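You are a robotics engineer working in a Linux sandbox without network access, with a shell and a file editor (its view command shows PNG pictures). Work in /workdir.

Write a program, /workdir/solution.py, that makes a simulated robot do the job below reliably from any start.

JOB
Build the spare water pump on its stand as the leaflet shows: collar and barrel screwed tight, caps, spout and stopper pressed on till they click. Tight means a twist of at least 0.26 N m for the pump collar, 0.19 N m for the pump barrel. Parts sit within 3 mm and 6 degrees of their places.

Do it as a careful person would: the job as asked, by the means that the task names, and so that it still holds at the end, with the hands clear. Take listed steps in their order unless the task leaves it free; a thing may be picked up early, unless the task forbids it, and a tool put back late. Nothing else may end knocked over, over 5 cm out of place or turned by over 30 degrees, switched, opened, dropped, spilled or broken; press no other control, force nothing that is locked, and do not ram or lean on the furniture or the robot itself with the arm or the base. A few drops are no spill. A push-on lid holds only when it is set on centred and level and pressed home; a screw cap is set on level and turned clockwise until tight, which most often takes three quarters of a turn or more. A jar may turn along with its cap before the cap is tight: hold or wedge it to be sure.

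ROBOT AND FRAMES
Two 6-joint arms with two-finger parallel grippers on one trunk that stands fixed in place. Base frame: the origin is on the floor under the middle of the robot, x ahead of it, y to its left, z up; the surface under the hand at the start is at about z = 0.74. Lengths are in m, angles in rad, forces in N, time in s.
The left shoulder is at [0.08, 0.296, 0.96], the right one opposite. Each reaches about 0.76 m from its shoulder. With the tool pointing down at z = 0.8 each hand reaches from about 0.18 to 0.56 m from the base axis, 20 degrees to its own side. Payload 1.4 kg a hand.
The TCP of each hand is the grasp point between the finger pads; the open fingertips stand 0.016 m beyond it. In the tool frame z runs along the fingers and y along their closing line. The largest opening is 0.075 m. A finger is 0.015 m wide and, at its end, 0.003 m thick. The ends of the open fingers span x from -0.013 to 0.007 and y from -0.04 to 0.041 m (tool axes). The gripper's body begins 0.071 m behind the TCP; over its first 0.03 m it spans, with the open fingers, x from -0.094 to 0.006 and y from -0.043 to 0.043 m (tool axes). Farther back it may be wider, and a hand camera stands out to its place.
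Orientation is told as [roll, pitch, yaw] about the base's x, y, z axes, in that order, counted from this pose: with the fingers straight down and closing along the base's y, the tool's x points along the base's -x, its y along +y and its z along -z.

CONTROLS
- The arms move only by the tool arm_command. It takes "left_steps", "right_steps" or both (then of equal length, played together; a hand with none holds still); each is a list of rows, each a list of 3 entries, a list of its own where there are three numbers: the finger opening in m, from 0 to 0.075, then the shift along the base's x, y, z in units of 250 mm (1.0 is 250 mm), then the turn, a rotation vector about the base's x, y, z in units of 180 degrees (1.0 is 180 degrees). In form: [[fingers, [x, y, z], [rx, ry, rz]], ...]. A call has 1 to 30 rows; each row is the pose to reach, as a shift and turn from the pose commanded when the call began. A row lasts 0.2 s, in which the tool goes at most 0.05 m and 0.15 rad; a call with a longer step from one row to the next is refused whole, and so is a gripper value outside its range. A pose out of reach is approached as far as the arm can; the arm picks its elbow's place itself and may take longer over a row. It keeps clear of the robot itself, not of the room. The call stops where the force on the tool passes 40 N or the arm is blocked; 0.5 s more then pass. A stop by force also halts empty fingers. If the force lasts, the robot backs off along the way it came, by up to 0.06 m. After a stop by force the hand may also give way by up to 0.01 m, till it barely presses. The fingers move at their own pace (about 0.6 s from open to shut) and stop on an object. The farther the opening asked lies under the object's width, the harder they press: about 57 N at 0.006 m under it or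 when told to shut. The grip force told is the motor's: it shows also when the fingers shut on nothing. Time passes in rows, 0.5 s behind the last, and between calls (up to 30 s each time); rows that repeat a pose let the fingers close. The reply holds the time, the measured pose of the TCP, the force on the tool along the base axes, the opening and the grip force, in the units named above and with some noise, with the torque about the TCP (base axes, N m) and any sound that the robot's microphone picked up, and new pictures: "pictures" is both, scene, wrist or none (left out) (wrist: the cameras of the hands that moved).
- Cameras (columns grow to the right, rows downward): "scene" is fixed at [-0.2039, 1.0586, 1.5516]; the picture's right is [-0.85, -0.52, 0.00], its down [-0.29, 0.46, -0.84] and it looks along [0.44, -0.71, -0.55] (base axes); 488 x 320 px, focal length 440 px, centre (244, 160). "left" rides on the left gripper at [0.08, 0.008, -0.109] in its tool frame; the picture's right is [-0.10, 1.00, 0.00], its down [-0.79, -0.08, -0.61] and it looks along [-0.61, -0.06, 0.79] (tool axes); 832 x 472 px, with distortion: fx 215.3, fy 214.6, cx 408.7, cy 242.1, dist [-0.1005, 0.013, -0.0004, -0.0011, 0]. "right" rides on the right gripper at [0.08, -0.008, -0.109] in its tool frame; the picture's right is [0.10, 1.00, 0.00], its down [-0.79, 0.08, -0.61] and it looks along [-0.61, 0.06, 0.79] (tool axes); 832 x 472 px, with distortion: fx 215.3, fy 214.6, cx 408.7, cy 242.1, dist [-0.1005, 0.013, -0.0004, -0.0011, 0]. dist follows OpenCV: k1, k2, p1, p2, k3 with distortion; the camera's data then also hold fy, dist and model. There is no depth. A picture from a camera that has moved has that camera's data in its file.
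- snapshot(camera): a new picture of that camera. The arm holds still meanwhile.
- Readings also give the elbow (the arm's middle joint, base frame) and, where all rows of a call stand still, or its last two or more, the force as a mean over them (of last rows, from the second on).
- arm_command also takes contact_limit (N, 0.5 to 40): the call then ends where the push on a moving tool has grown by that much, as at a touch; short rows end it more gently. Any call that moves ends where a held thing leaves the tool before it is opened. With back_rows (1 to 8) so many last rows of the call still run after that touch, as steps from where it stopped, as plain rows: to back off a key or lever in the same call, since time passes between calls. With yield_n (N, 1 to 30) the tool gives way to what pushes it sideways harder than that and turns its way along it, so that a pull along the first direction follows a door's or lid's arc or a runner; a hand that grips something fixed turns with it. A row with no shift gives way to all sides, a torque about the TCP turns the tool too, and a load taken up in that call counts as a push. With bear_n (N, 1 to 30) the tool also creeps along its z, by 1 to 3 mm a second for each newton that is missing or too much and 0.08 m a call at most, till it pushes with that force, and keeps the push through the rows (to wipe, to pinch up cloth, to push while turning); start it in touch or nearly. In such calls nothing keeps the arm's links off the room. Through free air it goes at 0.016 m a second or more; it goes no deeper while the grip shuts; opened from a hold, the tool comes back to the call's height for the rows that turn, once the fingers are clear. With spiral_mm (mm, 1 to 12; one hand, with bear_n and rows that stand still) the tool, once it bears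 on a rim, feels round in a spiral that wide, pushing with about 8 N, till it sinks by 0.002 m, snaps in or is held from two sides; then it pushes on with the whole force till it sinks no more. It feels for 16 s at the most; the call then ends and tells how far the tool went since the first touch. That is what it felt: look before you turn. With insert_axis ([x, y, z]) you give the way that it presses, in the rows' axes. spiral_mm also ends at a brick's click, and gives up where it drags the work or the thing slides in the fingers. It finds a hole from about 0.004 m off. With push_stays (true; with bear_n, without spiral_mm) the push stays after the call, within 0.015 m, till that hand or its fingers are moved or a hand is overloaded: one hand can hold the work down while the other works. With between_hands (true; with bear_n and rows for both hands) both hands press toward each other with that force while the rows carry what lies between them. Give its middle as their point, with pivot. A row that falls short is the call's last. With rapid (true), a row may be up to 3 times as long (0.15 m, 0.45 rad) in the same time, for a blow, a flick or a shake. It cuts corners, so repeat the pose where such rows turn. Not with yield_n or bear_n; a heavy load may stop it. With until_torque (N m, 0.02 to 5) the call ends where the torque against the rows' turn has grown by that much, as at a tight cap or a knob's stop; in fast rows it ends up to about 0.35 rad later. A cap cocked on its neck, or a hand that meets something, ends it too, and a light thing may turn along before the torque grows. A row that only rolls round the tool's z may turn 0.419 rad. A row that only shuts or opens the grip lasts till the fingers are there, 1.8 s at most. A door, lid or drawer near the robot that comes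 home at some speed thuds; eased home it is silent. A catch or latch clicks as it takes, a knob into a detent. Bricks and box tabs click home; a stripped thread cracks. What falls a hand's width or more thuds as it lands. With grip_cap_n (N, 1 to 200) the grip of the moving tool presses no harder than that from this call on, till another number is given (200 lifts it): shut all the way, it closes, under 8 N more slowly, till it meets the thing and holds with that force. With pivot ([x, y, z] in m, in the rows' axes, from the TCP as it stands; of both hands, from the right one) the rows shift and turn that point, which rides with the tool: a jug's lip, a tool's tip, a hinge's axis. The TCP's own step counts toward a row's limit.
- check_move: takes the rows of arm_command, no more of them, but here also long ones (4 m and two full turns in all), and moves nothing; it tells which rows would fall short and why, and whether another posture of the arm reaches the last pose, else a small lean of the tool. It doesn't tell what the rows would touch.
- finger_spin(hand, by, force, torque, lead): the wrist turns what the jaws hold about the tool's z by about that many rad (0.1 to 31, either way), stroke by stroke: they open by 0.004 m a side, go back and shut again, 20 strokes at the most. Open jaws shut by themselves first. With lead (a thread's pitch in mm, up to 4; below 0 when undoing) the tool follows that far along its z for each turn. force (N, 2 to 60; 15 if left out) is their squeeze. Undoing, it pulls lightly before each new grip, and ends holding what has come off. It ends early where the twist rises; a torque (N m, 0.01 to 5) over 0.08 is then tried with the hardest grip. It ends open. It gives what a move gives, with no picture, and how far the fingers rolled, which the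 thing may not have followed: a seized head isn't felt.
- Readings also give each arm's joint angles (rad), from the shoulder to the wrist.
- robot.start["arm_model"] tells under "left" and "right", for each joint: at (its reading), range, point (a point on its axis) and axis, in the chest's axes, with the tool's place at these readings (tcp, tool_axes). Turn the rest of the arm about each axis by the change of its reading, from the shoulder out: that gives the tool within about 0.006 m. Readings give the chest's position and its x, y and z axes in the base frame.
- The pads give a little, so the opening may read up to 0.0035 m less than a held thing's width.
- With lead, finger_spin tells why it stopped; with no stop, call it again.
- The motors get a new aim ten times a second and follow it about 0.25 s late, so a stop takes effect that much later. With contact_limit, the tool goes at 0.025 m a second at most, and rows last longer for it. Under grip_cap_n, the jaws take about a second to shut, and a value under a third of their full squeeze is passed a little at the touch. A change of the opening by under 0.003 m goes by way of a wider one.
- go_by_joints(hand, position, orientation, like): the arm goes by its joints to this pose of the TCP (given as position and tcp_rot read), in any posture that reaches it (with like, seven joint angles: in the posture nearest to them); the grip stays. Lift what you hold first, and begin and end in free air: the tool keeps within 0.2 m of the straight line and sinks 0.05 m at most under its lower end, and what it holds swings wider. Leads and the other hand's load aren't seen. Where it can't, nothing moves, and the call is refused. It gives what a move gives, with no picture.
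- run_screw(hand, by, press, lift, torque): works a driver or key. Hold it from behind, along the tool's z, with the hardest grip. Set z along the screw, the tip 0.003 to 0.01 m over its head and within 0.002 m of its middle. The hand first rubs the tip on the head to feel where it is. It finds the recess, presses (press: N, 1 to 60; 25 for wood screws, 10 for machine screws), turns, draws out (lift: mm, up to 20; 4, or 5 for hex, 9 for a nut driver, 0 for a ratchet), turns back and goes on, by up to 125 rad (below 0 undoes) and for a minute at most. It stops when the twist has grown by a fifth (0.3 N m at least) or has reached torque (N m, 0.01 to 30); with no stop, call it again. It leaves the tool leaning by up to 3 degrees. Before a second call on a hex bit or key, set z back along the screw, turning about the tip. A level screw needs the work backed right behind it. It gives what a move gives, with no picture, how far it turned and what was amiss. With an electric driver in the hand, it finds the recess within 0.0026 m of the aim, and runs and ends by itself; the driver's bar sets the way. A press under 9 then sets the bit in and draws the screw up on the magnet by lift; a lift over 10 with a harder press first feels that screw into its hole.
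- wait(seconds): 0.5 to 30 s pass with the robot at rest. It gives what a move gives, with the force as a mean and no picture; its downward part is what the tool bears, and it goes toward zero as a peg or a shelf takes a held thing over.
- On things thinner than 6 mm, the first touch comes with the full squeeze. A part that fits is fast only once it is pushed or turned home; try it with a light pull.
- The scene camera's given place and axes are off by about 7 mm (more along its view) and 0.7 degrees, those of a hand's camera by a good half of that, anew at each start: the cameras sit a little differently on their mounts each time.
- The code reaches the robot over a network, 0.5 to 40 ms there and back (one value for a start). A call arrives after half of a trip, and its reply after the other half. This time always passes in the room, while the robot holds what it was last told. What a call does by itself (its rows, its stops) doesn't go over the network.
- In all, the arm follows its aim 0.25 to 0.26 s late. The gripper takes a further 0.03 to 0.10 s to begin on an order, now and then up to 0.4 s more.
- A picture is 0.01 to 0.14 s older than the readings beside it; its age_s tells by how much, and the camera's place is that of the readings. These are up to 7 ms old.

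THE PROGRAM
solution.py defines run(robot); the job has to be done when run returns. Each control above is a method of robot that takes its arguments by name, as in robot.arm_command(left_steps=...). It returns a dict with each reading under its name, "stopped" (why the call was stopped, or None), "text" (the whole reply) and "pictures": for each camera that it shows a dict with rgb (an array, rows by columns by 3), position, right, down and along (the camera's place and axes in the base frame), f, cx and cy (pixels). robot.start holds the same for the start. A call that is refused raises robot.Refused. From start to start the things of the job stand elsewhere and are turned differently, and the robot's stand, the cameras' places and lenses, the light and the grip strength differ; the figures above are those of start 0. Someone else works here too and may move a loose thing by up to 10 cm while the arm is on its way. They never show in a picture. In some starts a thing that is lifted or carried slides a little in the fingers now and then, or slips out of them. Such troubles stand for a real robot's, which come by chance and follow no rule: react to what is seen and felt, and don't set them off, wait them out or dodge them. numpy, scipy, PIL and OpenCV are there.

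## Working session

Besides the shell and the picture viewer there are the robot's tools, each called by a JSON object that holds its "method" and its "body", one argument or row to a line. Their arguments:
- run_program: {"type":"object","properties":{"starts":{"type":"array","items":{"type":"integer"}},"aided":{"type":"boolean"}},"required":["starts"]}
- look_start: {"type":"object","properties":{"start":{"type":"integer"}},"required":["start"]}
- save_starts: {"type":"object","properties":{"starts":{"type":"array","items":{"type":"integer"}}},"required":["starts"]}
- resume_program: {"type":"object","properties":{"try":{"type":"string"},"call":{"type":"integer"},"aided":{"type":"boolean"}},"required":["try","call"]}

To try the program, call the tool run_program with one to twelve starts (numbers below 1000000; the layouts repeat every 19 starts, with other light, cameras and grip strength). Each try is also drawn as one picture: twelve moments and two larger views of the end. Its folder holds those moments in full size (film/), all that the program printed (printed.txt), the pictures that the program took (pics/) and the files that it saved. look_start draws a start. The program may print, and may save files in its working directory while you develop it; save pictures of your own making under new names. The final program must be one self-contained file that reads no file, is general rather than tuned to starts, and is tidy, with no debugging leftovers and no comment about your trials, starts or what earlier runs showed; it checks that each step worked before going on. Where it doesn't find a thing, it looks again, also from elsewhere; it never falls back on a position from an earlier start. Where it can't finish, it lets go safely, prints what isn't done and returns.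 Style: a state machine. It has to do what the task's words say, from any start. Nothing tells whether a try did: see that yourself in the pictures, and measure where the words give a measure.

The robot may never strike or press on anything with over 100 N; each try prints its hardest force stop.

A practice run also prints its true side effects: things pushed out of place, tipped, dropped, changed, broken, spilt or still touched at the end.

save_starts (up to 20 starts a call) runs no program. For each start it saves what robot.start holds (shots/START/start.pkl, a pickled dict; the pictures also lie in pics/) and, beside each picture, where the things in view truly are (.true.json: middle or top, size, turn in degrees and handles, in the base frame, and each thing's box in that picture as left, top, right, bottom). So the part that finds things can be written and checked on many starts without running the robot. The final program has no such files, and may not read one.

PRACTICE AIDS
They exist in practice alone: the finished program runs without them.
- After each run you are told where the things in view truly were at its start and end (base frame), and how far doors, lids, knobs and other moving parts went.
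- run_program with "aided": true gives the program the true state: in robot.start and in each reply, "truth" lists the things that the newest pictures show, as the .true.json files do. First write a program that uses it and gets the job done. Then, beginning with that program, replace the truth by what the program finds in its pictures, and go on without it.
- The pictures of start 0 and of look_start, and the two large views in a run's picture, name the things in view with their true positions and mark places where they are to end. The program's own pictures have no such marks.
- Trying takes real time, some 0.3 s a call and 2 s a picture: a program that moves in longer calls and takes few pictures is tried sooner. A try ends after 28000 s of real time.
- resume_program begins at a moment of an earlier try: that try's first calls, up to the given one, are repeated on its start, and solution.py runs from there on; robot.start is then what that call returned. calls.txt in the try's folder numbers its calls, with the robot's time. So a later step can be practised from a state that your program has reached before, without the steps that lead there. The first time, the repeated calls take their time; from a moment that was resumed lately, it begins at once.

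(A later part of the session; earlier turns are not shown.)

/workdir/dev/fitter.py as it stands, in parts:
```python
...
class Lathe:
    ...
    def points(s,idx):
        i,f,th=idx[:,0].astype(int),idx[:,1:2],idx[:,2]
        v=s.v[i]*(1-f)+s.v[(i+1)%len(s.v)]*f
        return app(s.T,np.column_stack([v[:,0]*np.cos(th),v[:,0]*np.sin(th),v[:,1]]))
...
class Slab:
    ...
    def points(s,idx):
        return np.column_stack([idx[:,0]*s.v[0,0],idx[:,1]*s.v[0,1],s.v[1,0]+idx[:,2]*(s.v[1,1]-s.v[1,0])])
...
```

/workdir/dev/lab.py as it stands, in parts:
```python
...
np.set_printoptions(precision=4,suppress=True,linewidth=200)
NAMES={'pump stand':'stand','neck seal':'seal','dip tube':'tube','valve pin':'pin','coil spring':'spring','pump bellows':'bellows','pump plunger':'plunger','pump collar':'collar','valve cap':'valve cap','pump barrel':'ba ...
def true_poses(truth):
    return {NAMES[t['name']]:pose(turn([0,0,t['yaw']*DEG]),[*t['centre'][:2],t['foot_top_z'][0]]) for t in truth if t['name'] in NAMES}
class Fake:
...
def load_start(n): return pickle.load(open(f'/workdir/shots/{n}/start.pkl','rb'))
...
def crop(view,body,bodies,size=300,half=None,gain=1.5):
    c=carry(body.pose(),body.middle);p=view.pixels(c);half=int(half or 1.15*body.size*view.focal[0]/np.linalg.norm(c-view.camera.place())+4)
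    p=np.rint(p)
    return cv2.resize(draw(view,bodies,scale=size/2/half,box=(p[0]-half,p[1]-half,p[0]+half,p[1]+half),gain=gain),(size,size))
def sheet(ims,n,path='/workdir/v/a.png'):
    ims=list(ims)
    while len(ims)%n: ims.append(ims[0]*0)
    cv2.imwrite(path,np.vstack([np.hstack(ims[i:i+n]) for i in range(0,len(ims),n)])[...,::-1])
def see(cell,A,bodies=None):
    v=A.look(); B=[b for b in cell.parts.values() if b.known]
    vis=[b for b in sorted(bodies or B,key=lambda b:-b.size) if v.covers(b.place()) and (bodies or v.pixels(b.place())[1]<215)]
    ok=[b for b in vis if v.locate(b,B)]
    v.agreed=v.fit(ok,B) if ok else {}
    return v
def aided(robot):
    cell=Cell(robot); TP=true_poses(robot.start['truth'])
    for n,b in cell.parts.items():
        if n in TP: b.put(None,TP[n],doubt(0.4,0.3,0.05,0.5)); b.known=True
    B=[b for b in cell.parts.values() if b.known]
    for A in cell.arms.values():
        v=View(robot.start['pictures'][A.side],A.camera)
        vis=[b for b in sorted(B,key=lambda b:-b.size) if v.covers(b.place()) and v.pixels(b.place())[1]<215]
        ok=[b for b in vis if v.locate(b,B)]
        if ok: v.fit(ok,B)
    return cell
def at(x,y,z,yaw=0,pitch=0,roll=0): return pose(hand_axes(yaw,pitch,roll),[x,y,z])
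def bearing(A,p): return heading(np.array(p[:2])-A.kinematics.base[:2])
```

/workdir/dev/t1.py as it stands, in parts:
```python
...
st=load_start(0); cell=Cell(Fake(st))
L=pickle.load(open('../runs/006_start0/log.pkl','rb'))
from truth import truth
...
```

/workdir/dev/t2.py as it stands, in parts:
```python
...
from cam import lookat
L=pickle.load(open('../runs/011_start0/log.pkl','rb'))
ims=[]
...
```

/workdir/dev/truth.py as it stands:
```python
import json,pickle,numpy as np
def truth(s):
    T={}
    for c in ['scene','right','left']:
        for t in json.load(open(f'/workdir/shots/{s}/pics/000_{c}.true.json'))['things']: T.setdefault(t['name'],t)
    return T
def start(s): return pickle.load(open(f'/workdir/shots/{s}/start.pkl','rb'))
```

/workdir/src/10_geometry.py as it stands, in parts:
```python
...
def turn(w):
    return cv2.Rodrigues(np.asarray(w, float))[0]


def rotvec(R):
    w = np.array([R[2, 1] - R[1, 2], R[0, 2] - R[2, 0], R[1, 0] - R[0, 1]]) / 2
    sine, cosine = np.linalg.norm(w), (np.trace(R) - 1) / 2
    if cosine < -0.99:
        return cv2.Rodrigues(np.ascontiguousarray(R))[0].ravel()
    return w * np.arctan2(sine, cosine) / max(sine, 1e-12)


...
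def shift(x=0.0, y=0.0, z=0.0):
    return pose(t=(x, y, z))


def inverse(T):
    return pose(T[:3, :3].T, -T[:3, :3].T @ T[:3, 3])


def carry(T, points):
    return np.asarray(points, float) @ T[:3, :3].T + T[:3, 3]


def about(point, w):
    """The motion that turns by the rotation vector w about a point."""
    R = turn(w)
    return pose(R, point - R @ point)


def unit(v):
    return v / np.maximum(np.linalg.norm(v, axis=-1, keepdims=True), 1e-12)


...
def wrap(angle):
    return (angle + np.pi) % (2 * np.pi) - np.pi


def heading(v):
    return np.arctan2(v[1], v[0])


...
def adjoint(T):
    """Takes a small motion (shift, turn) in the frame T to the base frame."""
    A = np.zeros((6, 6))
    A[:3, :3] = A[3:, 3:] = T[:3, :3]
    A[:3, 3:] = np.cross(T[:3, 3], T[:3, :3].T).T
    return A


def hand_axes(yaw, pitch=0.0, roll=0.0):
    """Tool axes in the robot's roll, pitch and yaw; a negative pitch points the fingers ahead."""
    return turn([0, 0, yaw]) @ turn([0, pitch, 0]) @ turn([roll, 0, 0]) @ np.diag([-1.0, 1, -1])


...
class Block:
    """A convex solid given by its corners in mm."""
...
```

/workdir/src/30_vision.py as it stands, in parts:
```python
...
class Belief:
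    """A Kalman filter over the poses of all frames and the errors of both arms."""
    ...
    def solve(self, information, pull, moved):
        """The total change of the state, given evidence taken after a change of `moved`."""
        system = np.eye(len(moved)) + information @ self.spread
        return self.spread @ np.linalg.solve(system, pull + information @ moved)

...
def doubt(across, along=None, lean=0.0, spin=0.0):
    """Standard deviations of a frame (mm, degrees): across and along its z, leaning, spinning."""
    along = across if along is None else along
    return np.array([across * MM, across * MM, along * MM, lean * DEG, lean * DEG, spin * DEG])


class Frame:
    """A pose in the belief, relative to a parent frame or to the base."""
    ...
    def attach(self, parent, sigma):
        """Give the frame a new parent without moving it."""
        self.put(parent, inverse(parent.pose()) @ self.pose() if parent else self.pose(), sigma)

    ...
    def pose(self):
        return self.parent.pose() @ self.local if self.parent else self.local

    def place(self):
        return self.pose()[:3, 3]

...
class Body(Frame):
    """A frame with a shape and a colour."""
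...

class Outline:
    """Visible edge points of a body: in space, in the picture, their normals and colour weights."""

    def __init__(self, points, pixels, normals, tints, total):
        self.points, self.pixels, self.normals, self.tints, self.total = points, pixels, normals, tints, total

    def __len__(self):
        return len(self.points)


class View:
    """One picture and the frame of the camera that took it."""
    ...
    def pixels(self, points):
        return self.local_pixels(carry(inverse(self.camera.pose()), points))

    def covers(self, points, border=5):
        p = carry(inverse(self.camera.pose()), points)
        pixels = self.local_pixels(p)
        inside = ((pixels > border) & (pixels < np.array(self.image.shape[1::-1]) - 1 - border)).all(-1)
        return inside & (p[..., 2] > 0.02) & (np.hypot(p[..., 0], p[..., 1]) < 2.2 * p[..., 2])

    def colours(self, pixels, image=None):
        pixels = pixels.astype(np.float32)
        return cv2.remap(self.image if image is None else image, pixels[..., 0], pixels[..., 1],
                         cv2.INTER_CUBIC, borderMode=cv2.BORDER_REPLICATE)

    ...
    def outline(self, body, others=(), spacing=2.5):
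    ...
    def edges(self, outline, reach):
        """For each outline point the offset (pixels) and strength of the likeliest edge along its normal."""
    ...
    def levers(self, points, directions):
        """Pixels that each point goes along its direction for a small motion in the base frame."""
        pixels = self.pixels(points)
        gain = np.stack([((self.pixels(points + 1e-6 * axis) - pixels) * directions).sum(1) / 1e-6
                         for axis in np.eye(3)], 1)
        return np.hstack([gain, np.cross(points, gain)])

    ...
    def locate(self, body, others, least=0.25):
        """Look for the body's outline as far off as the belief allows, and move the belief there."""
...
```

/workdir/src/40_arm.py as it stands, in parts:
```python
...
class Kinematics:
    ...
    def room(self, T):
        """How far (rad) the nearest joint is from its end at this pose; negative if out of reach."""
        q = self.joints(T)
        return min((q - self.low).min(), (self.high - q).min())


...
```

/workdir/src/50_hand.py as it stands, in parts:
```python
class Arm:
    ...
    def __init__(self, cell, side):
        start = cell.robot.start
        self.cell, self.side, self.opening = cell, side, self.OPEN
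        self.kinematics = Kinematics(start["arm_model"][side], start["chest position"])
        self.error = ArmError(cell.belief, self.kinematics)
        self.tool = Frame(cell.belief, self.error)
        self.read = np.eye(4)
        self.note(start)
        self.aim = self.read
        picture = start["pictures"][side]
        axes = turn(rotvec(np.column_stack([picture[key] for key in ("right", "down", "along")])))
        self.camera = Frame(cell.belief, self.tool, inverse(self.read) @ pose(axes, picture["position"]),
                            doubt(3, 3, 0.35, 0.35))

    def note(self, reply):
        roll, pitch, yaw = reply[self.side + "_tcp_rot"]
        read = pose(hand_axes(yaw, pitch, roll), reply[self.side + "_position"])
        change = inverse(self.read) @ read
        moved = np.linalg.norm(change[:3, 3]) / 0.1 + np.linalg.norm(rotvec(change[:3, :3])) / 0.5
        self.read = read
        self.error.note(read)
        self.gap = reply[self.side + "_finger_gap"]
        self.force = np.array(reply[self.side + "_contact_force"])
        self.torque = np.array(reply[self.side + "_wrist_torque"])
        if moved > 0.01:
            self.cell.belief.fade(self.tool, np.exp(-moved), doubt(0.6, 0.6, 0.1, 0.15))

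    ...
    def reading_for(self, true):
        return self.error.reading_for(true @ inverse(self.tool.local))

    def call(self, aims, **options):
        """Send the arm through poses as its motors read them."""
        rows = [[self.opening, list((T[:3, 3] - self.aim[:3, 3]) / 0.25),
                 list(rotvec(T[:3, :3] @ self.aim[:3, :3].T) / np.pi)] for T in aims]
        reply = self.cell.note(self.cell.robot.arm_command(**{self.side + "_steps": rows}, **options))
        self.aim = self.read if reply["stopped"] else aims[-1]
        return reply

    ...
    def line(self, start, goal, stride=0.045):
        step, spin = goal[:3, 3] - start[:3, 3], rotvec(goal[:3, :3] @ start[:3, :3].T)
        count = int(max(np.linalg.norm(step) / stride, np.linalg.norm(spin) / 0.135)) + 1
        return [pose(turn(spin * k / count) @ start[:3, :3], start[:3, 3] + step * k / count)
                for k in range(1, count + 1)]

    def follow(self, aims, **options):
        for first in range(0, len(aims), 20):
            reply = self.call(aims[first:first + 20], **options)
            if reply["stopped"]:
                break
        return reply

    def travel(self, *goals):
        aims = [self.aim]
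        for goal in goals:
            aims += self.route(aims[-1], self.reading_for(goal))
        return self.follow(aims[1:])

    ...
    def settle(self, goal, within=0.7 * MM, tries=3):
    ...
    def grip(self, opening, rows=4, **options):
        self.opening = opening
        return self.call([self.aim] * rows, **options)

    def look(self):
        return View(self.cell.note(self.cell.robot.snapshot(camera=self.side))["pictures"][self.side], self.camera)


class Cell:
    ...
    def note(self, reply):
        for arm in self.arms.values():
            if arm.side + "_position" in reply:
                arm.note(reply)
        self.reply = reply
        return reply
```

View /workdir/v/a.png

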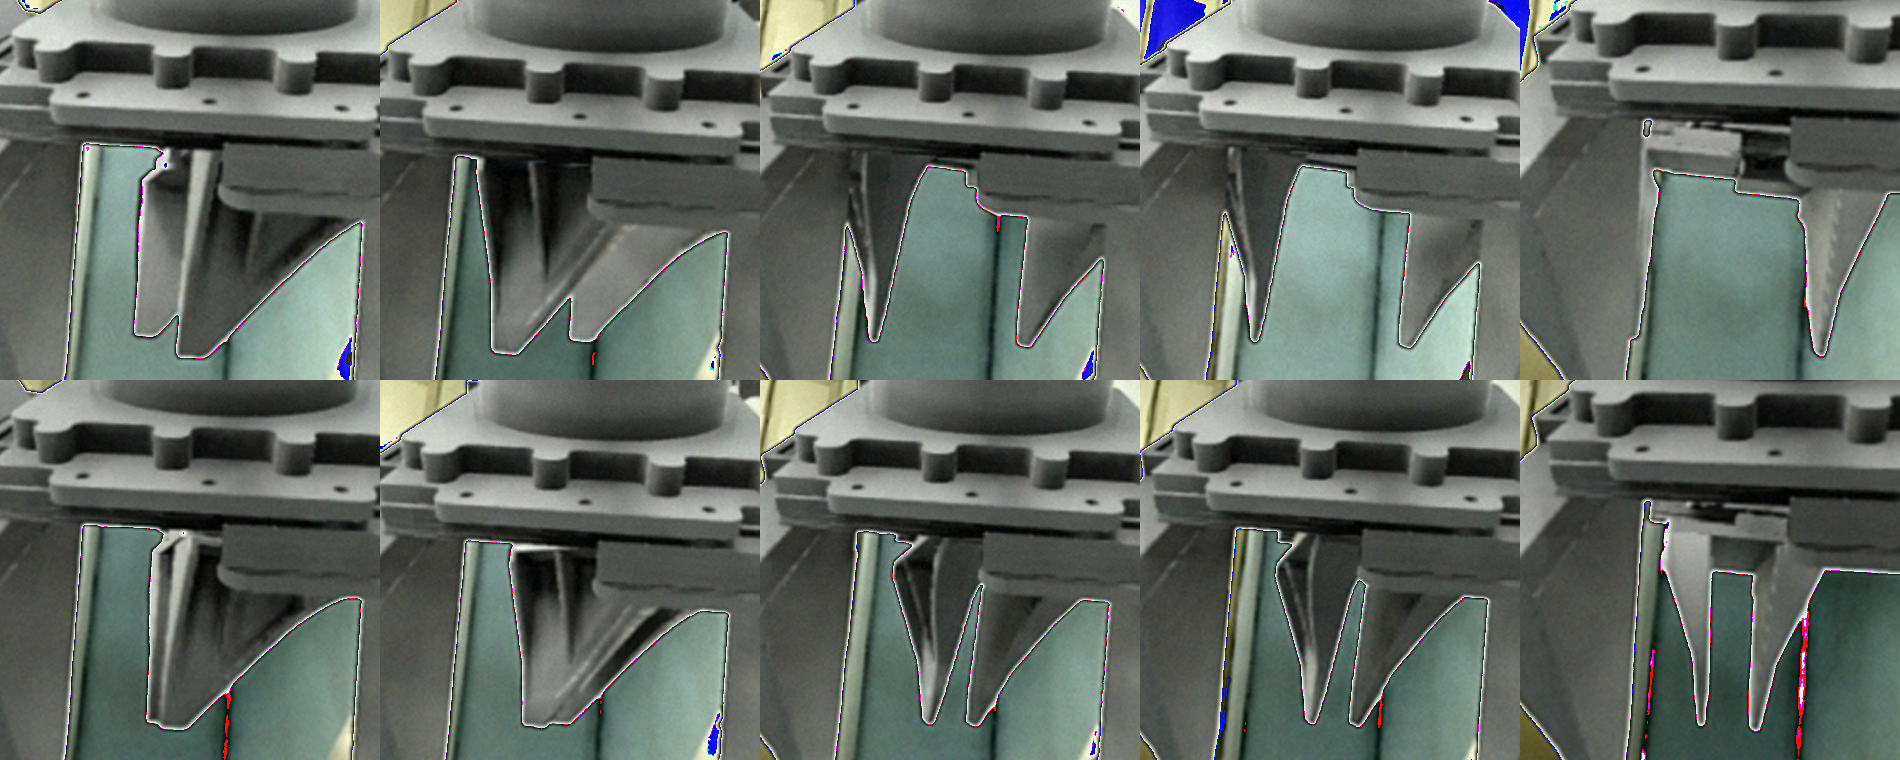

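View /workdir/v/b.png

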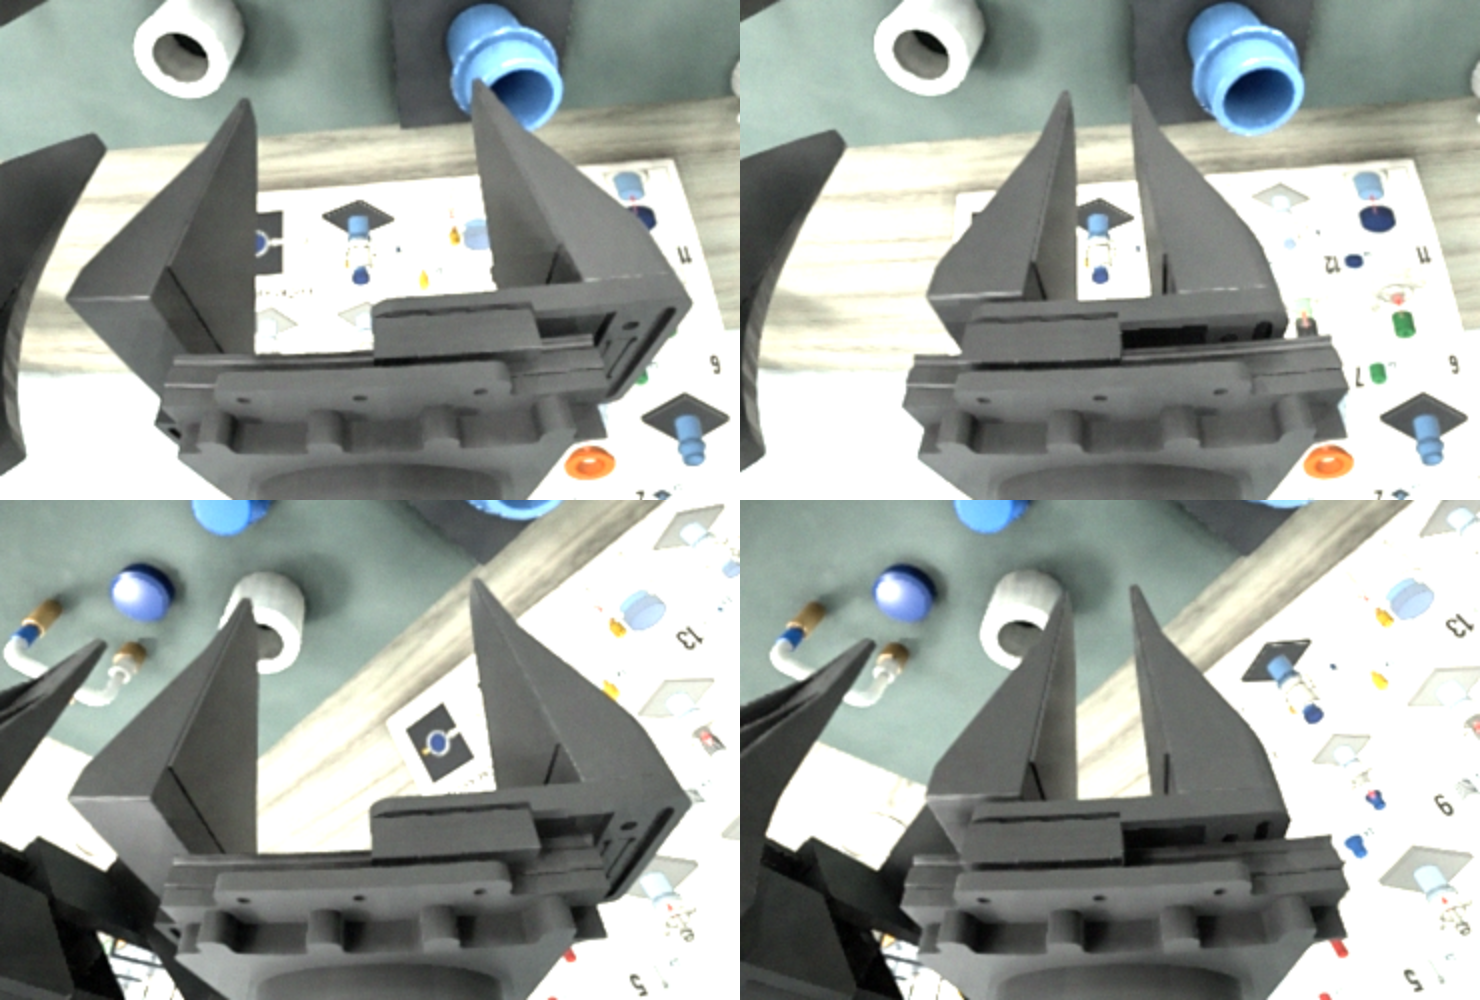

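```bash
cd /workdir/dev; cat > t3.py <<'E'
from lab import *
from truth import truth
st=load_start(0); cell=Cell(Fake(st))
L=pickle.load(open('../runs/011_start0/log.pkl','rb'))
L6=pickle.load(open('../runs/006_start0/log.pkl','rb'))
TP=true_poses(truth(0).values())
for n,b in cell.parts.items(): b.put(None,TP[n],doubt(0.4,0.3,0.05,0.5))
B=[b for b in cell.parts.values() if b.name!='collar']
def rect(v,T,O,U,V,ur,vr,s=4):
    u,w=np.meshgrid(np.arange(ur[0],ur[1],1/s),np.arange(vr[0],vr[1],1/s))
    P=(np.array(O)+u[...,None]*np.array(U)+w[...,None]*np.array(V))*MM
    im=np.clip((np.maximum(v.colours(v.pixels(carry(T,P))),0)/255)**0.6*330,0,255).astype(np.uint8)
    for a in range(ur[0],ur[1],10): cv2.line(im,((a-ur[0])*s,0),((a-ur[0])*s,9999),(255,0,0) if a==0 else (255,255,0)); cv2.putText(im,str(a),((a-ur[0])*s,12),0,0.4,(255,0,255))
    for a in range(vr[0],vr[1],10): cv2.line(im,(0,(a-vr[0])*s),(9999,(a-vr[0])*s),(255,0,0) if a==0 else (255,255,0)); cv2.putText(im,str(a),(0,(a-vr[0])*s),0,0.4,(255,0,255))
    return im
ims=[];out=[]
for i,l in enumerate([dict(st,side='left'),dict(st,side='right')]+L6[::2]+L):
    cell.note(l); A=cell.arms[l['side']]; v=View(l['pictures'][l['side']],A.camera)
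    vis=[b for b in sorted(B,key=lambda b:-b.size) if v.covers(b.place()) and v.pixels(b.place())[1]<205]
    ok=[b for b in vis if v.locate(b,B)]
    if ok: v.fit(ok,B)
    tag=l.get('tag','')
    if tag.startswith('finger') or tag=='own':
        T=cell.arms['left'].pose(); g=cell.arms['left'].gap*500
        C=inverse(T)@A.camera.pose(); print(tag,len(ok),C[:3,3]*1000,g)
        out.append((l['pictures'][l['side']],C,g,tag))
        if tag in('finger 0.00 0.075','finger -0.80 0.075','finger -0.80 0.020'): ims.append(rect(v,T,[0,-g,0],[1,0,0],[0,0,1],(-100,30),(-80,30)))
        if tag in('finger 0.80 0.020','finger -2.20 0.020','finger -2.20 0.075'): ims.append(rect(v,T,[0,0,0],[0,1,0],[0,0,1],(-60,70),(-80,30)))
sheet(ims,3)
pickle.dump(out,open('fing.pkl','wb'))
for A in cell.arms.values(): print(A.camera.local[:3,3], np.sqrt(cell.belief.spread.diagonal()[A.camera.slot]))
E
python3 t3.py
```

```text
finger 0.00 0.075 0 [ 115.5062 -360.8458   84.2197] 37.6
own 1 [  78.2367    7.2732 -110.3527] 37.6
finger 0.00 0.020 0 [ 115.5063 -360.8456   84.2196] 37.6
own 1 [  78.2367    7.2732 -110.3527] 37.6
finger -0.80 0.075 0 [ 115.5065 -360.8449   84.2193] 37.6
own 0 [  78.2367    7.2732 -110.3527] 37.6
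finger -0.80 0.020 0 [ 115.5065 -360.8449   84.2193] 37.6
own 0 [  78.2367    7.2732 -110.3527] 37.6
finger -1.57 0.075 0 [ 115.5065 -360.8449   84.2193] 37.6
own 0 [  78.2367    7.2732 -110.3527] 37.6
finger -1.57 0.020 0 [ 115.5065 -360.8449   84.2193] 37.6
own 0 [  78.2367    7.2732 -110.3527] 37.6
finger -2.20 0.075 0 [ 115.5065 -360.8449   84.2193] 37.6
own 0 [  78.2367    7.2732 -110.3527] 37.6
finger -2.20 0.020 0 [ 115.5065 -360.8449   84.2193] 37.6
own 0 [  78.2367    7.2732 -110.3527] 37.6
finger 0.80 0.075 0 [ 115.5065 -360.8449   84.2193] 37.6
own 1 [  78.2367    7.2732 -110.3527] 37.6
finger 0.80 0.020 0 [ 115.5065 -360.8449   84.2193] 37.6
own 1 [  78.2367    7.2732 -110.3527] 37.6
[ 0.0782  0.0073 -0.1104] [0.0008 0.0009 0.0009 0.0017 0.0037 0.0047]
[ 0.0814 -0.0046 -0.1128] [0.0008 0.0012 0.001  0.0017 0.0037 0.0047]
```

View /workdir/v/a.png

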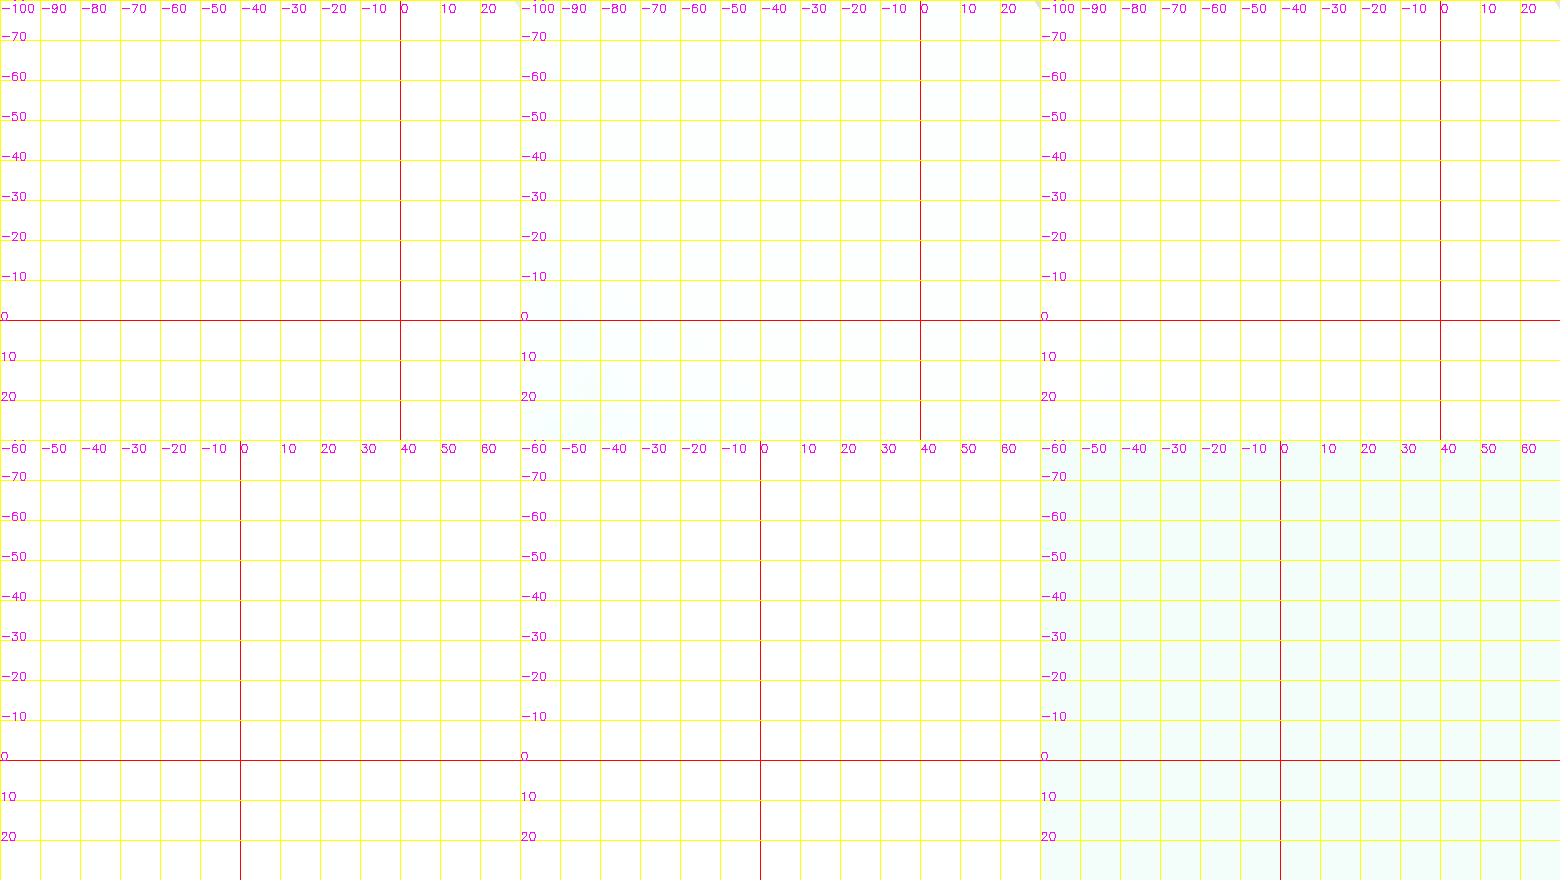

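```bash
cd /workdir; python3 - <<'E'
p='/workdir/src/50_hand.py'; s=open(p).read()
s=s.replace('''        picture = start["pictures"][side]
        axes = turn(rotvec(np.column_stack([picture[key] for key in ("right", "down", "along")])))
        self.camera = Frame(cell.belief, self.tool, inverse(self.read) @ pose(axes, picture["position"]),
                            doubt(3, 3, 0.35, 0.35))

    def note(self, reply):
        roll, pitch, yaw = reply[self.side + "_tcp_rot"]
        read = pose(hand_axes(yaw, pitch, roll), reply[self.side + "_position"])
        change = inverse(self.read) @ read
        moved = np.linalg.norm(change[:3, 3]) / 0.1 + np.linalg.norm(rotvec(change[:3, :3])) / 0.5
        self.read = read
        self.error.note(read)
        self.gap = reply[self.side + "_finger_gap"]
        self.force = np.array(reply[self.side + "_contact_force"])
        self.torque = np.array(reply[self.side + "_wrist_torque"])
        if moved > 0.01:
''','''        self.mount = inverse(self.read) @ camera_pose(start["pictures"][side])
        self.camera = Frame(cell.belief, self.tool, self.mount, doubt(3, 3, 0.35, 0.35))

    def note(self, reply):
        roll, pitch, yaw = reply[self.side + "_tcp_rot"]
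        self.moved_to(pose(hand_axes(yaw, pitch, roll), reply[self.side + "_position"]))
        self.gap = reply[self.side + "_finger_gap"]
        self.force = np.array(reply[self.side + "_contact_force"])
        self.torque = np.array(reply[self.side + "_wrist_torque"])

    def moved_to(self, read):
        change = inverse(self.read) @ read
        moved = np.linalg.norm(change[:3, 3]) / 0.1 + np.linalg.norm(rotvec(change[:3, :3])) / 0.5
        self.read = read
        self.error.note(read)
        if moved > 0.01:
''')
s=s.replace('''        return View(self.cell.note(self.cell.robot.snapshot(camera=self.side))["pictures"][self.side], self.camera)
''','''        return self.view(self.cell.note(self.cell.robot.snapshot(camera=self.side)))

    def view(self, reply):
        picture = reply["pictures"][self.side]
        self.moved_to(camera_pose(picture) @ inverse(self.mount))
        return View(picture, self.camera)
''')
open(p,'w').write(s)
p='/workdir/src/30_vision.py'; s=open(p).read()
s=s.replace('''class Outline:''','''def camera_pose(picture):
    u, _, v = np.linalg.svd(np.column_stack([picture[key] for key in ("right", "down", "along")]))
    return pose(u @ v, picture["position"])


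class Outline:''')
open(p,'w').write(s)
p='/workdir/dev/t3.py'; s=open(p).read()
s=s.replace("v=View(l['pictures'][l['side']],A.camera)","""v=A.view(l)
    for sd,(rd,gp) in l.get('both',{}).items():
        cell.arms[sd].gap=gp
        if sd!=A.side: cell.arms[sd].moved_to(rd)""")
open(p,'w').write(s)
E
cd dev; python3 t3.py
```

```text
finger 0.00 0.075 8 [  65.7537 -237.3689   -6.6283] 37.6
own 8 [  78.7178    7.4147 -109.2782] 37.6
finger 0.00 0.020 8 [  67.0036 -236.5442   -7.1152] 9.700000000000001
own 8 [  78.726     7.4141 -109.2635] 9.700000000000001
finger -0.80 0.075 8 [-113.8279 -229.4724  -10.1532] 37.150000000000006
own 5 [  78.905    7.441 -109.045] 37.150000000000006
finger -0.80 0.020 8 [-118.8256 -217.7249   -7.8025] 10.200000000000001
own 5 [  78.8969    7.4402 -109.0931] 10.200000000000001
finger -1.57 0.075 8 [-237.66    -80.138   -13.5771] 37.55
own 6 [  78.9531    7.4767 -109.1099] 37.55
finger -1.57 0.020 8 [-235.9841  -78.0836  -13.7516] 10.05
own 6 [  78.9586    7.4508 -109.0254] 10.05
finger -2.20 0.075 8 [-239.7856  -74.2361  -14.0899] 37.150000000000006
own 6 [  78.9656    7.4348 -108.9893] 37.150000000000006
finger -2.20 0.020 8 [-239.8057  -67.6086  -13.9342] 10.149999999999999
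own 6 [  78.9484    7.4406 -109.0113] 10.149999999999999
finger 0.80 0.075 8 [245.1909  17.841  -10.6447] 37.6
own 5 [  78.8377    7.517  -108.8646] 37.6
finger 0.80 0.020 8 [245.4891  17.3068 -10.9358] 9.75
own 5 [  78.8529    7.5136 -108.8475] 9.75
[ 0.0789  0.0075 -0.1088] [0.0008 0.0007 0.0008 0.001  0.0036 0.0047]
[ 0.0825 -0.0047 -0.1115] [0.0008 0.0009 0.0008 0.0015 0.0037 0.0047]
```

View /workdir/v/a.png

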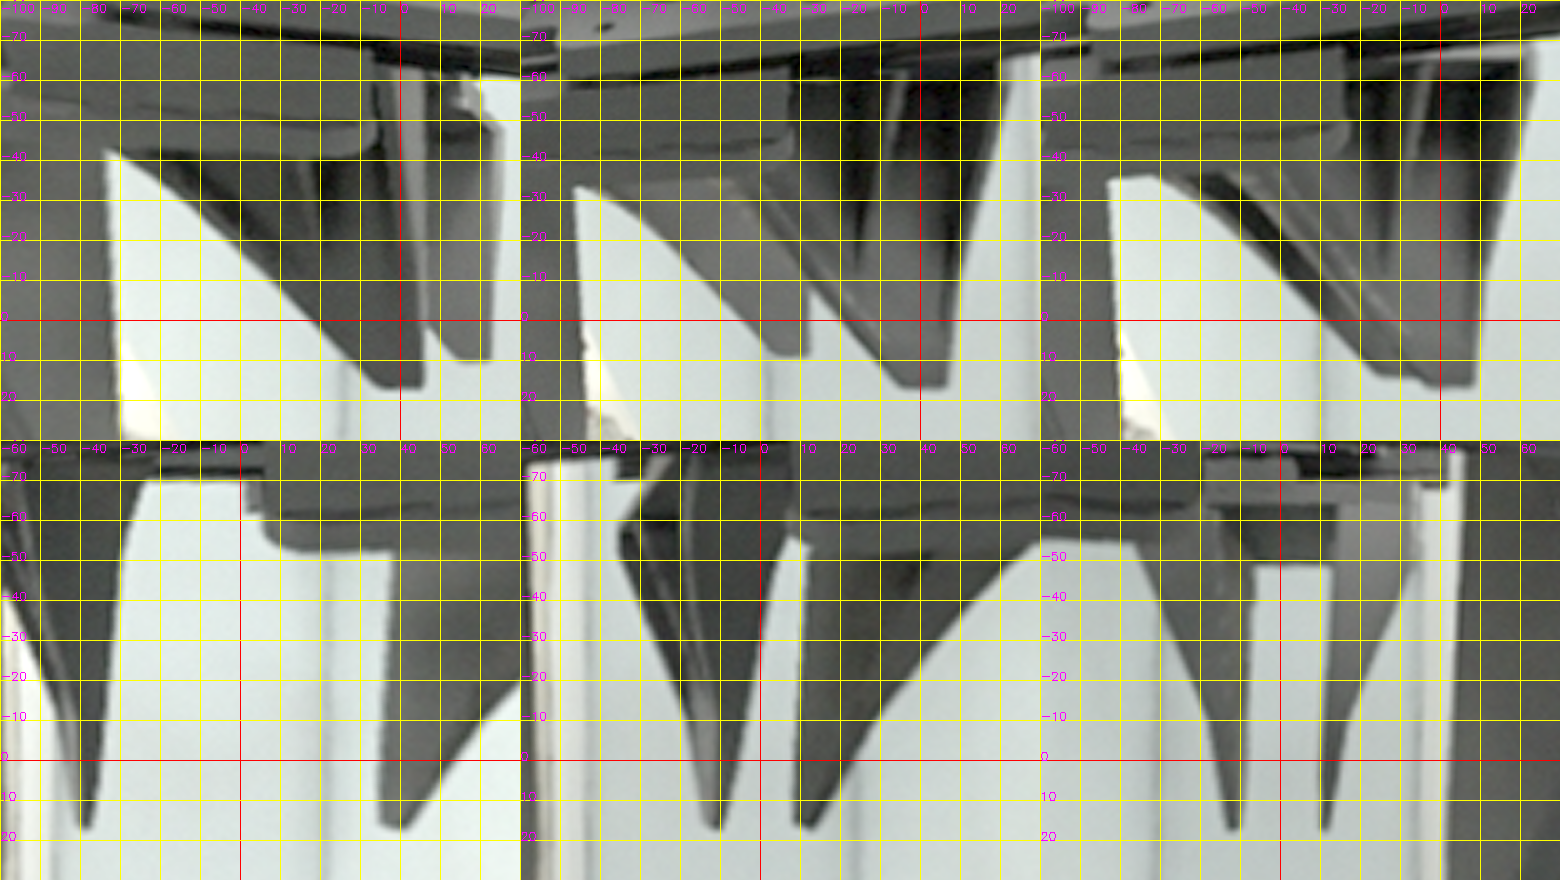

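```bash
cd /workdir/dev; cat > shapefit.py <<'E'
from lab import *
from scipy.spatial import cKDTree
def fixed_view(picture,C):
    b=Belief(); return View(picture,Frame(b,None,C))
def mk(solids,tint,T):
    b=Body(Belief(),'x',solids,tint); b.local=T; return b
def fitshape(make,P,obs,tint,free=None,its=(4,3,2,2,1.5,1.5),slack=(0.4,0.1),prior=3.0,verbose=True):
    """obs: list of dict(view,T,others,extra)"""
    P=dict(P); keys=list(free or P); P0=dict(P)
    for reach in its:
        H=np.eye(len(keys))/prior**2; g=np.array([P0[k]-P[k] for k in keys])/prior**2; keep=[]; res=[]
        for o in obs:
            v=o['view']; b=mk(make(P,o),tint,o['T']); O=v.outline(b,o.get('others',()),spacing=1.5)
            if len(O)<15: continue
            off,st=v.edges(O,reach); w=np.minimum(st/15,1)**2/(1+(off/(0.3*reach))**2)**2/0.4**2
            J=np.zeros((len(O),len(keys)))
            for j,k in enumerate(keys):
                O2=v.outline(mk(make(dict(P,**{k:P[k]+0.2}),o),tint,o['T']),(),spacing=1.5)
                d,i=cKDTree(np.hstack([O2.points/MM,O2.normals])).query(np.hstack([O.points/MM,O.normals]))
                nn=unit(O2.normals[i]+O.normals)
                J[:,j]=np.where(d<2.5,((O2.pixels[i]-O.pixels)*nn).sum(1)/0.2,0)
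            c=O.points.mean(0); Lv=v.levers(O.points,O.normals)@adjoint(pose(t=c))
            S=Lv.T@(Lv*w[:,None])+np.diag(1/np.array([slack[0]*MM]*3+[slack[1]*DEG]*2+[slack[-1]*DEG])**2)
            Cx=Lv.T@(J*w[:,None]); gl=Lv.T@(w*off)
            H+=J.T@(J*w[:,None])-Cx.T@np.linalg.solve(S,Cx); g+=J.T@(w*off)-Cx.T@np.linalg.solve(S,gl)
            keep.append((o,S,Cx,gl,c)); res.append(np.mean((abs(off)<0.7)&(st>4)))
        dx=np.linalg.solve(H,g)
        for k,d in zip(keys,dx): P[k]+=d
        for o,S,Cx,gl,c in keep:
            m=np.linalg.solve(S,gl-Cx@dx); o['T']=pose(t=m[:3])@about(c,m[3:])@o['T']
    if verbose:
        sd=np.sqrt(np.linalg.inv(H).diagonal())
        print('agree %.2f n=%d'%(np.mean(res),len(res)),' '.join('%s=%.2f(%.2f)'%(k,P[k],s) for k,s in zip(keys,sd)))
    return P
E
cat > t4.py <<'E'
from shapefit import *
F=pickle.load(open('fing.pkl','rb'))
def finger(p,s,g):
    lv=[(p['z0'],p['f0'],p['b0'],p['t0']),(-12,p['f1'],p['b1'],p['t1']),(-36,p['f2'],p['b2'],p['t2'])]
    return [Block([(x,s*(g+y),z) for z,f,b,t in pair for x,y in((f,p['i']),(b,p['i']),(f,t),(b+0.6*(t-3)*(t>5),t*p['k']/10))]) for pair in zip(lv,lv[1:])]
make=lambda p,o: finger(p,1,o['g'])+finger(p,-1,o['g'])
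P=dict(z0=16.5,f0=6,b0=-6,t0=3,f1=6,b1=-33,t1=7.5,f2=6,b2=-60,t2=18,i=0,k=6)
obs=[dict(view=fixed_view(p,C),T=np.eye(4),g=g,tag=tag) for p,C,g,tag in F]
P=fitshape(make,P,obs,(-.33,-.33,-.33),slack=(0.3,0.05))
ims=[]
for o in [obs[i] for i in(0,4,6,10,18,1,3,7)]:
    b=mk(make(P,o),LIGHT,o['T']); ims.append(crop(o['view'],b,[b],450,gain=2.5)); print(o['T'][:3,3]*1000)
sheet(ims,4)
E
time python3 t4.py
```

```text
agree 0.42 n=20 z0=15.91(0.08) f0=6.06(0.11) b0=-5.00(0.15) t0=2.73(0.06) f1=5.99(0.10) b1=-32.29(0.17) t1=7.85(0.06) f2=6.39(0.12) b2=-59.20(0.20) t2=17.49(0.09) i=0.44(0.02) k=8.60(0.09)
[ 0.1522 -0.8904  1.0493]
[-0.1677  0.927   0.5128]
[ 0.1975 -0.7825  0.7843]
[-0.7859 -0.9247  0.7811]
[ 0.4055 -0.1272  1.2098]
[ 0.2857 -0.0474  0.6916]
[-0.0522 -0.1151  1.4533]
[ 0.0363 -0.0343  1.4943]
real	0m4.947s
user	0m4.723s
sys	0m0.162s
```

View /workdir/v/a.png

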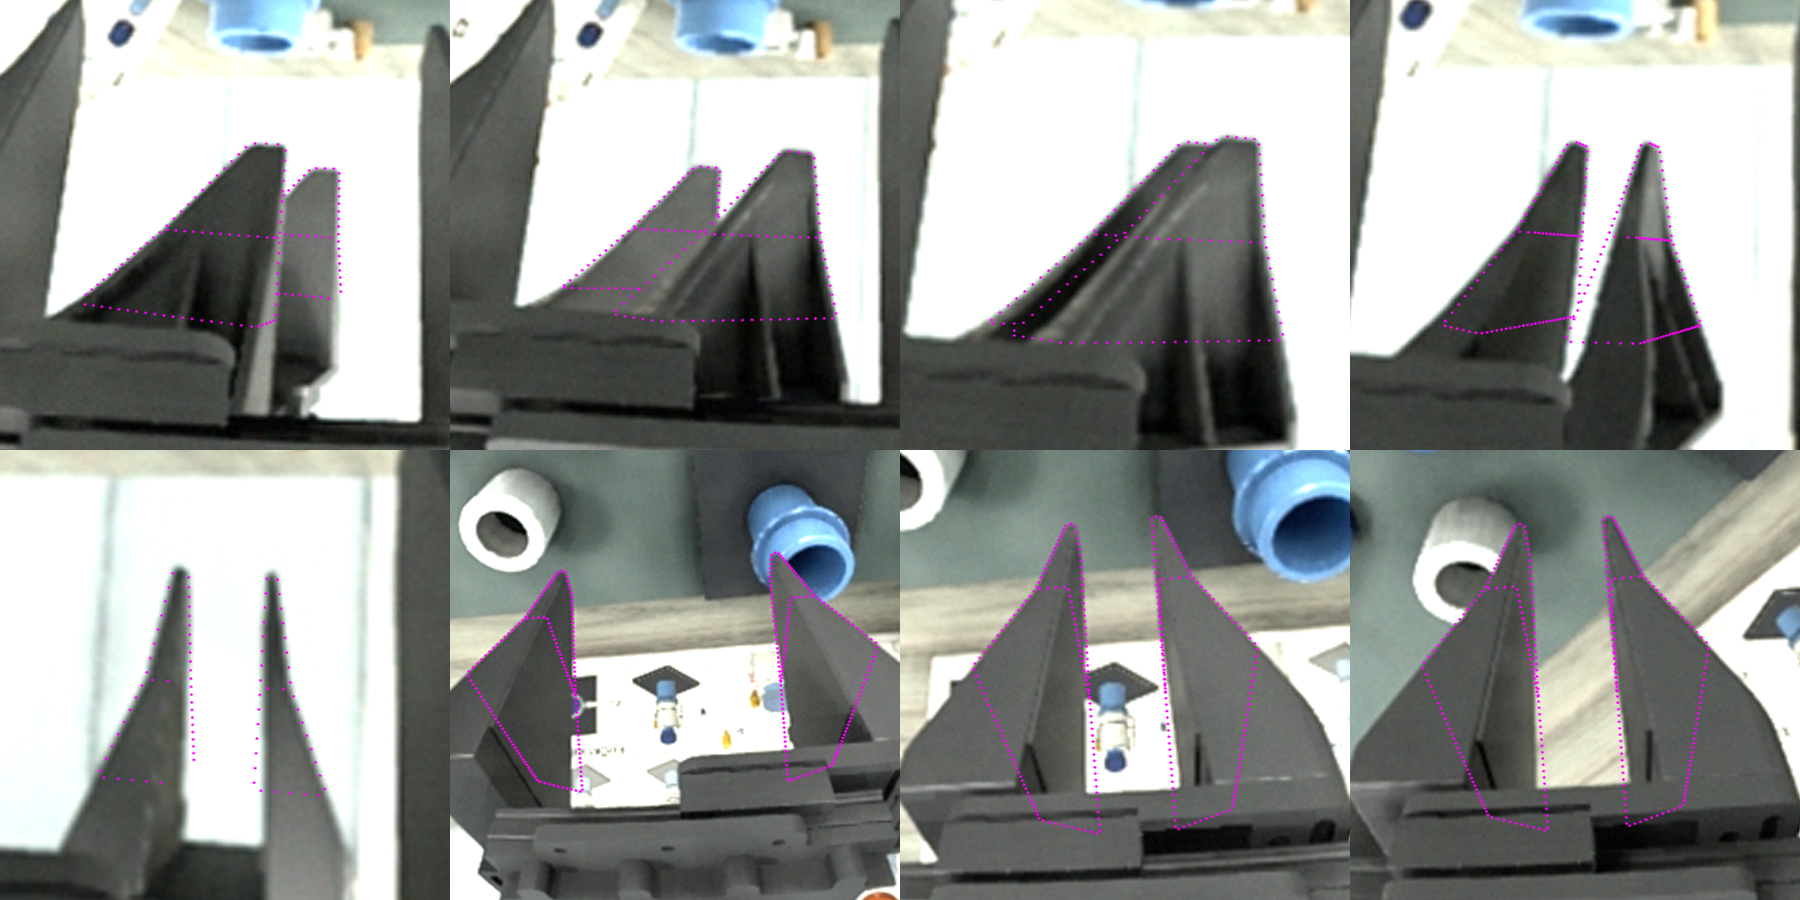

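```bash
cd /workdir; cat >> dev/lab.py <<'E'
def facing(A,p,z,dyaw=0,pitch=0): return at(p[0],p[1],z,bearing(A,p)+dyaw,pitch)
def up(T,h): return shift(z=h)@T
def best_yaw(cell,A,b,z,pitch=0,half=0.03,span=1.6):
    p=b.place(); best=None
    for d in np.arange(-span,span+0.01,0.2):
        T=facing(A,p,z,d,pitch)
        if min(A.kinematics.room(T),A.kinematics.room(up(T,0.06)))<0.05: continue
        pts=carry(T,[(x,s*(half+0.004),0) for x in(-0.04,-0.02,0,0.006) for s in(-1,1)])
        c=min([np.linalg.norm(pts[:,:2]-o.place()[:2],axis=1).min()-o.size*0.75 for o in cell.parts.values() if o is not b and o.known])
        sc=min(c,0.015)-0.003*abs(d)
        if best is None or sc>best[0]: best=(sc,d)
    return facing(A,p,z,best[1],pitch)
def pick(cell,A,b,height,width,pitch=0,force=20,dyaw=None,offset=(0,0,0)):
    z=b.place()[2]+height
    G=best_yaw(cell,A,b,z,pitch,width/2+0.008) if dyaw is None else facing(A,b.place(),z,dyaw,pitch)
    rel=inverse(pose(t=b.place()))@G@shift(*offset)
    goal=lambda: pose(t=b.place())@rel
    A.opening=min(0.075,width+0.018)
    top=b.place()[2]+b.middle[2]*2
    H=A.pose().copy(); H[2,3]=max(H[2,3],0.90); H2=goal(); H2[2,3]=max(0.90,z)
    A.travel(H,H2,up(goal(),top+0.03-z)); see(cell,A)
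    A.settle(up(goal(),top+0.022-z),tries=1)
    A.settle(goal(),tries=2)
    o=A.grip(0.0,rows=7,grip_cap_n=force)
    b.attach(A.tool,doubt(1,1,2,2))
    print('pick',b.name,'gap',A.gap,o[A.side+'_gripper_force'],o['stopped'],'local',b.local[:3,3]*1000)
    return goal
E
cat > solution.py <<'E'
import sys; sys.path.insert(0,'/workdir/dev')
from lab import *
def run(robot):
    cell=aided(robot); L,R=cell.arms['left'],cell.arms['right']; log=[]; P=cell.parts
    def shot(A,tag,held=None):
        v=see(cell,A); log.append(dict(cell.reply,side=A.side,tag=tag,C=A.camera.pose(),T={n:b.pose() for n,b in P.items()},both={s:(a.read.copy(),a.gap) for s,a in cell.arms.items()}))
    R.travel(at(0.25,-0.3,0.98))
    for T in (at(0.33,0.25,0.92,0.6),at(0.4,0.15,0.92,-1.2,-0.3)):
        L.travel(T); see(cell,L)
    L.travel(at(0.3,0.35,0.98))
    for T in (at(0.33,-0.05,0.92,0.0),at(0.36,0.0,0.92,1.5,-0.3)):
        R.travel(T); see(cell,R)
    for A,B,s,items in ((L,R,1,[('seal',0.0175,0.047),('collar',0.022,0.057),('tube',0.089,0.021),('pin',0.02,0.013),('valve cap',0.027,0.027),('spring',0.037,0.033)]),
                        (R,L,-1,[('bellows',0.04,0.04),('plunger',0.04,0.034),('barrel',0.05,0.055),('push cap',0.019,0.043),('stopper',0.029,0.014)])):
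        A.travel(at(0.3,0.3*s,0.98)); B.opening=0.075
        B.travel(at(0.36,-0.16*s,0.90,1.4*s,-0.9))
        for n,h,w in items:
            b=P[n]; home=b.pose()
            dy=None
            if n=='collar': dy=wrap(2*(heading(home[:3,1])-bearing(A,b.place())))/2
            pick(cell,A,b,h,w,dyaw=dy); G=A.pose().copy()
            H=G.copy(); H[2,3]=0.93
            A.follow(A.line(A.aim,A.reading_for(H),0.03)); shot(A,n+' own')
            for pitch in (-0.3,-1.3):
                T=at(0.37,(0.06 if n=='tube' else 0.0)*s,0.95 if pitch>-1 else 0.98,-1.2*s,pitch); A.travel(T)
                shot(B,n+' %.1f'%pitch)
            A.travel(H,up(G,0.02)); A.settle(up(G,0.001),tries=2); A.grip(min(0.075,w+0.012))
            b.put(None,home,doubt(2,0.3,0.05,3)); A.follow(A.line(A.aim,A.reading_for(H),0.03))
        A.travel(at(0.3,0.3*s,0.98))
    pickle.dump(log,open('log.pkl','wb'))
    R.travel(at(0.25,-0.3,0.98))
    b=P['stand']; L.travel(at(0.3,0.3,0.98)); pick(cell,L,b,0.086,0.048,force=50,dyaw=0); G=L.pose().copy()
    print(L.force)
    for h in (0.005,0.01,0.02,0.03):
        o=L.call([up(L.aim,0.008)]); print(L.read[:3,3],L.force,o['stopped'])
    L.follow(L.line(L.aim,shift(0,0.07,0)@L.aim,0.02));print(L.read[:3,3],L.force)
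    L.follow(L.line(L.aim,shift(0,0,-0.03)@L.aim,0.01));print(L.read[:3,3],L.force)
    L.grip(0.075); L.follow(L.line(L.aim,up(L.aim,0.06)))
E
```

```text
(no output)
```

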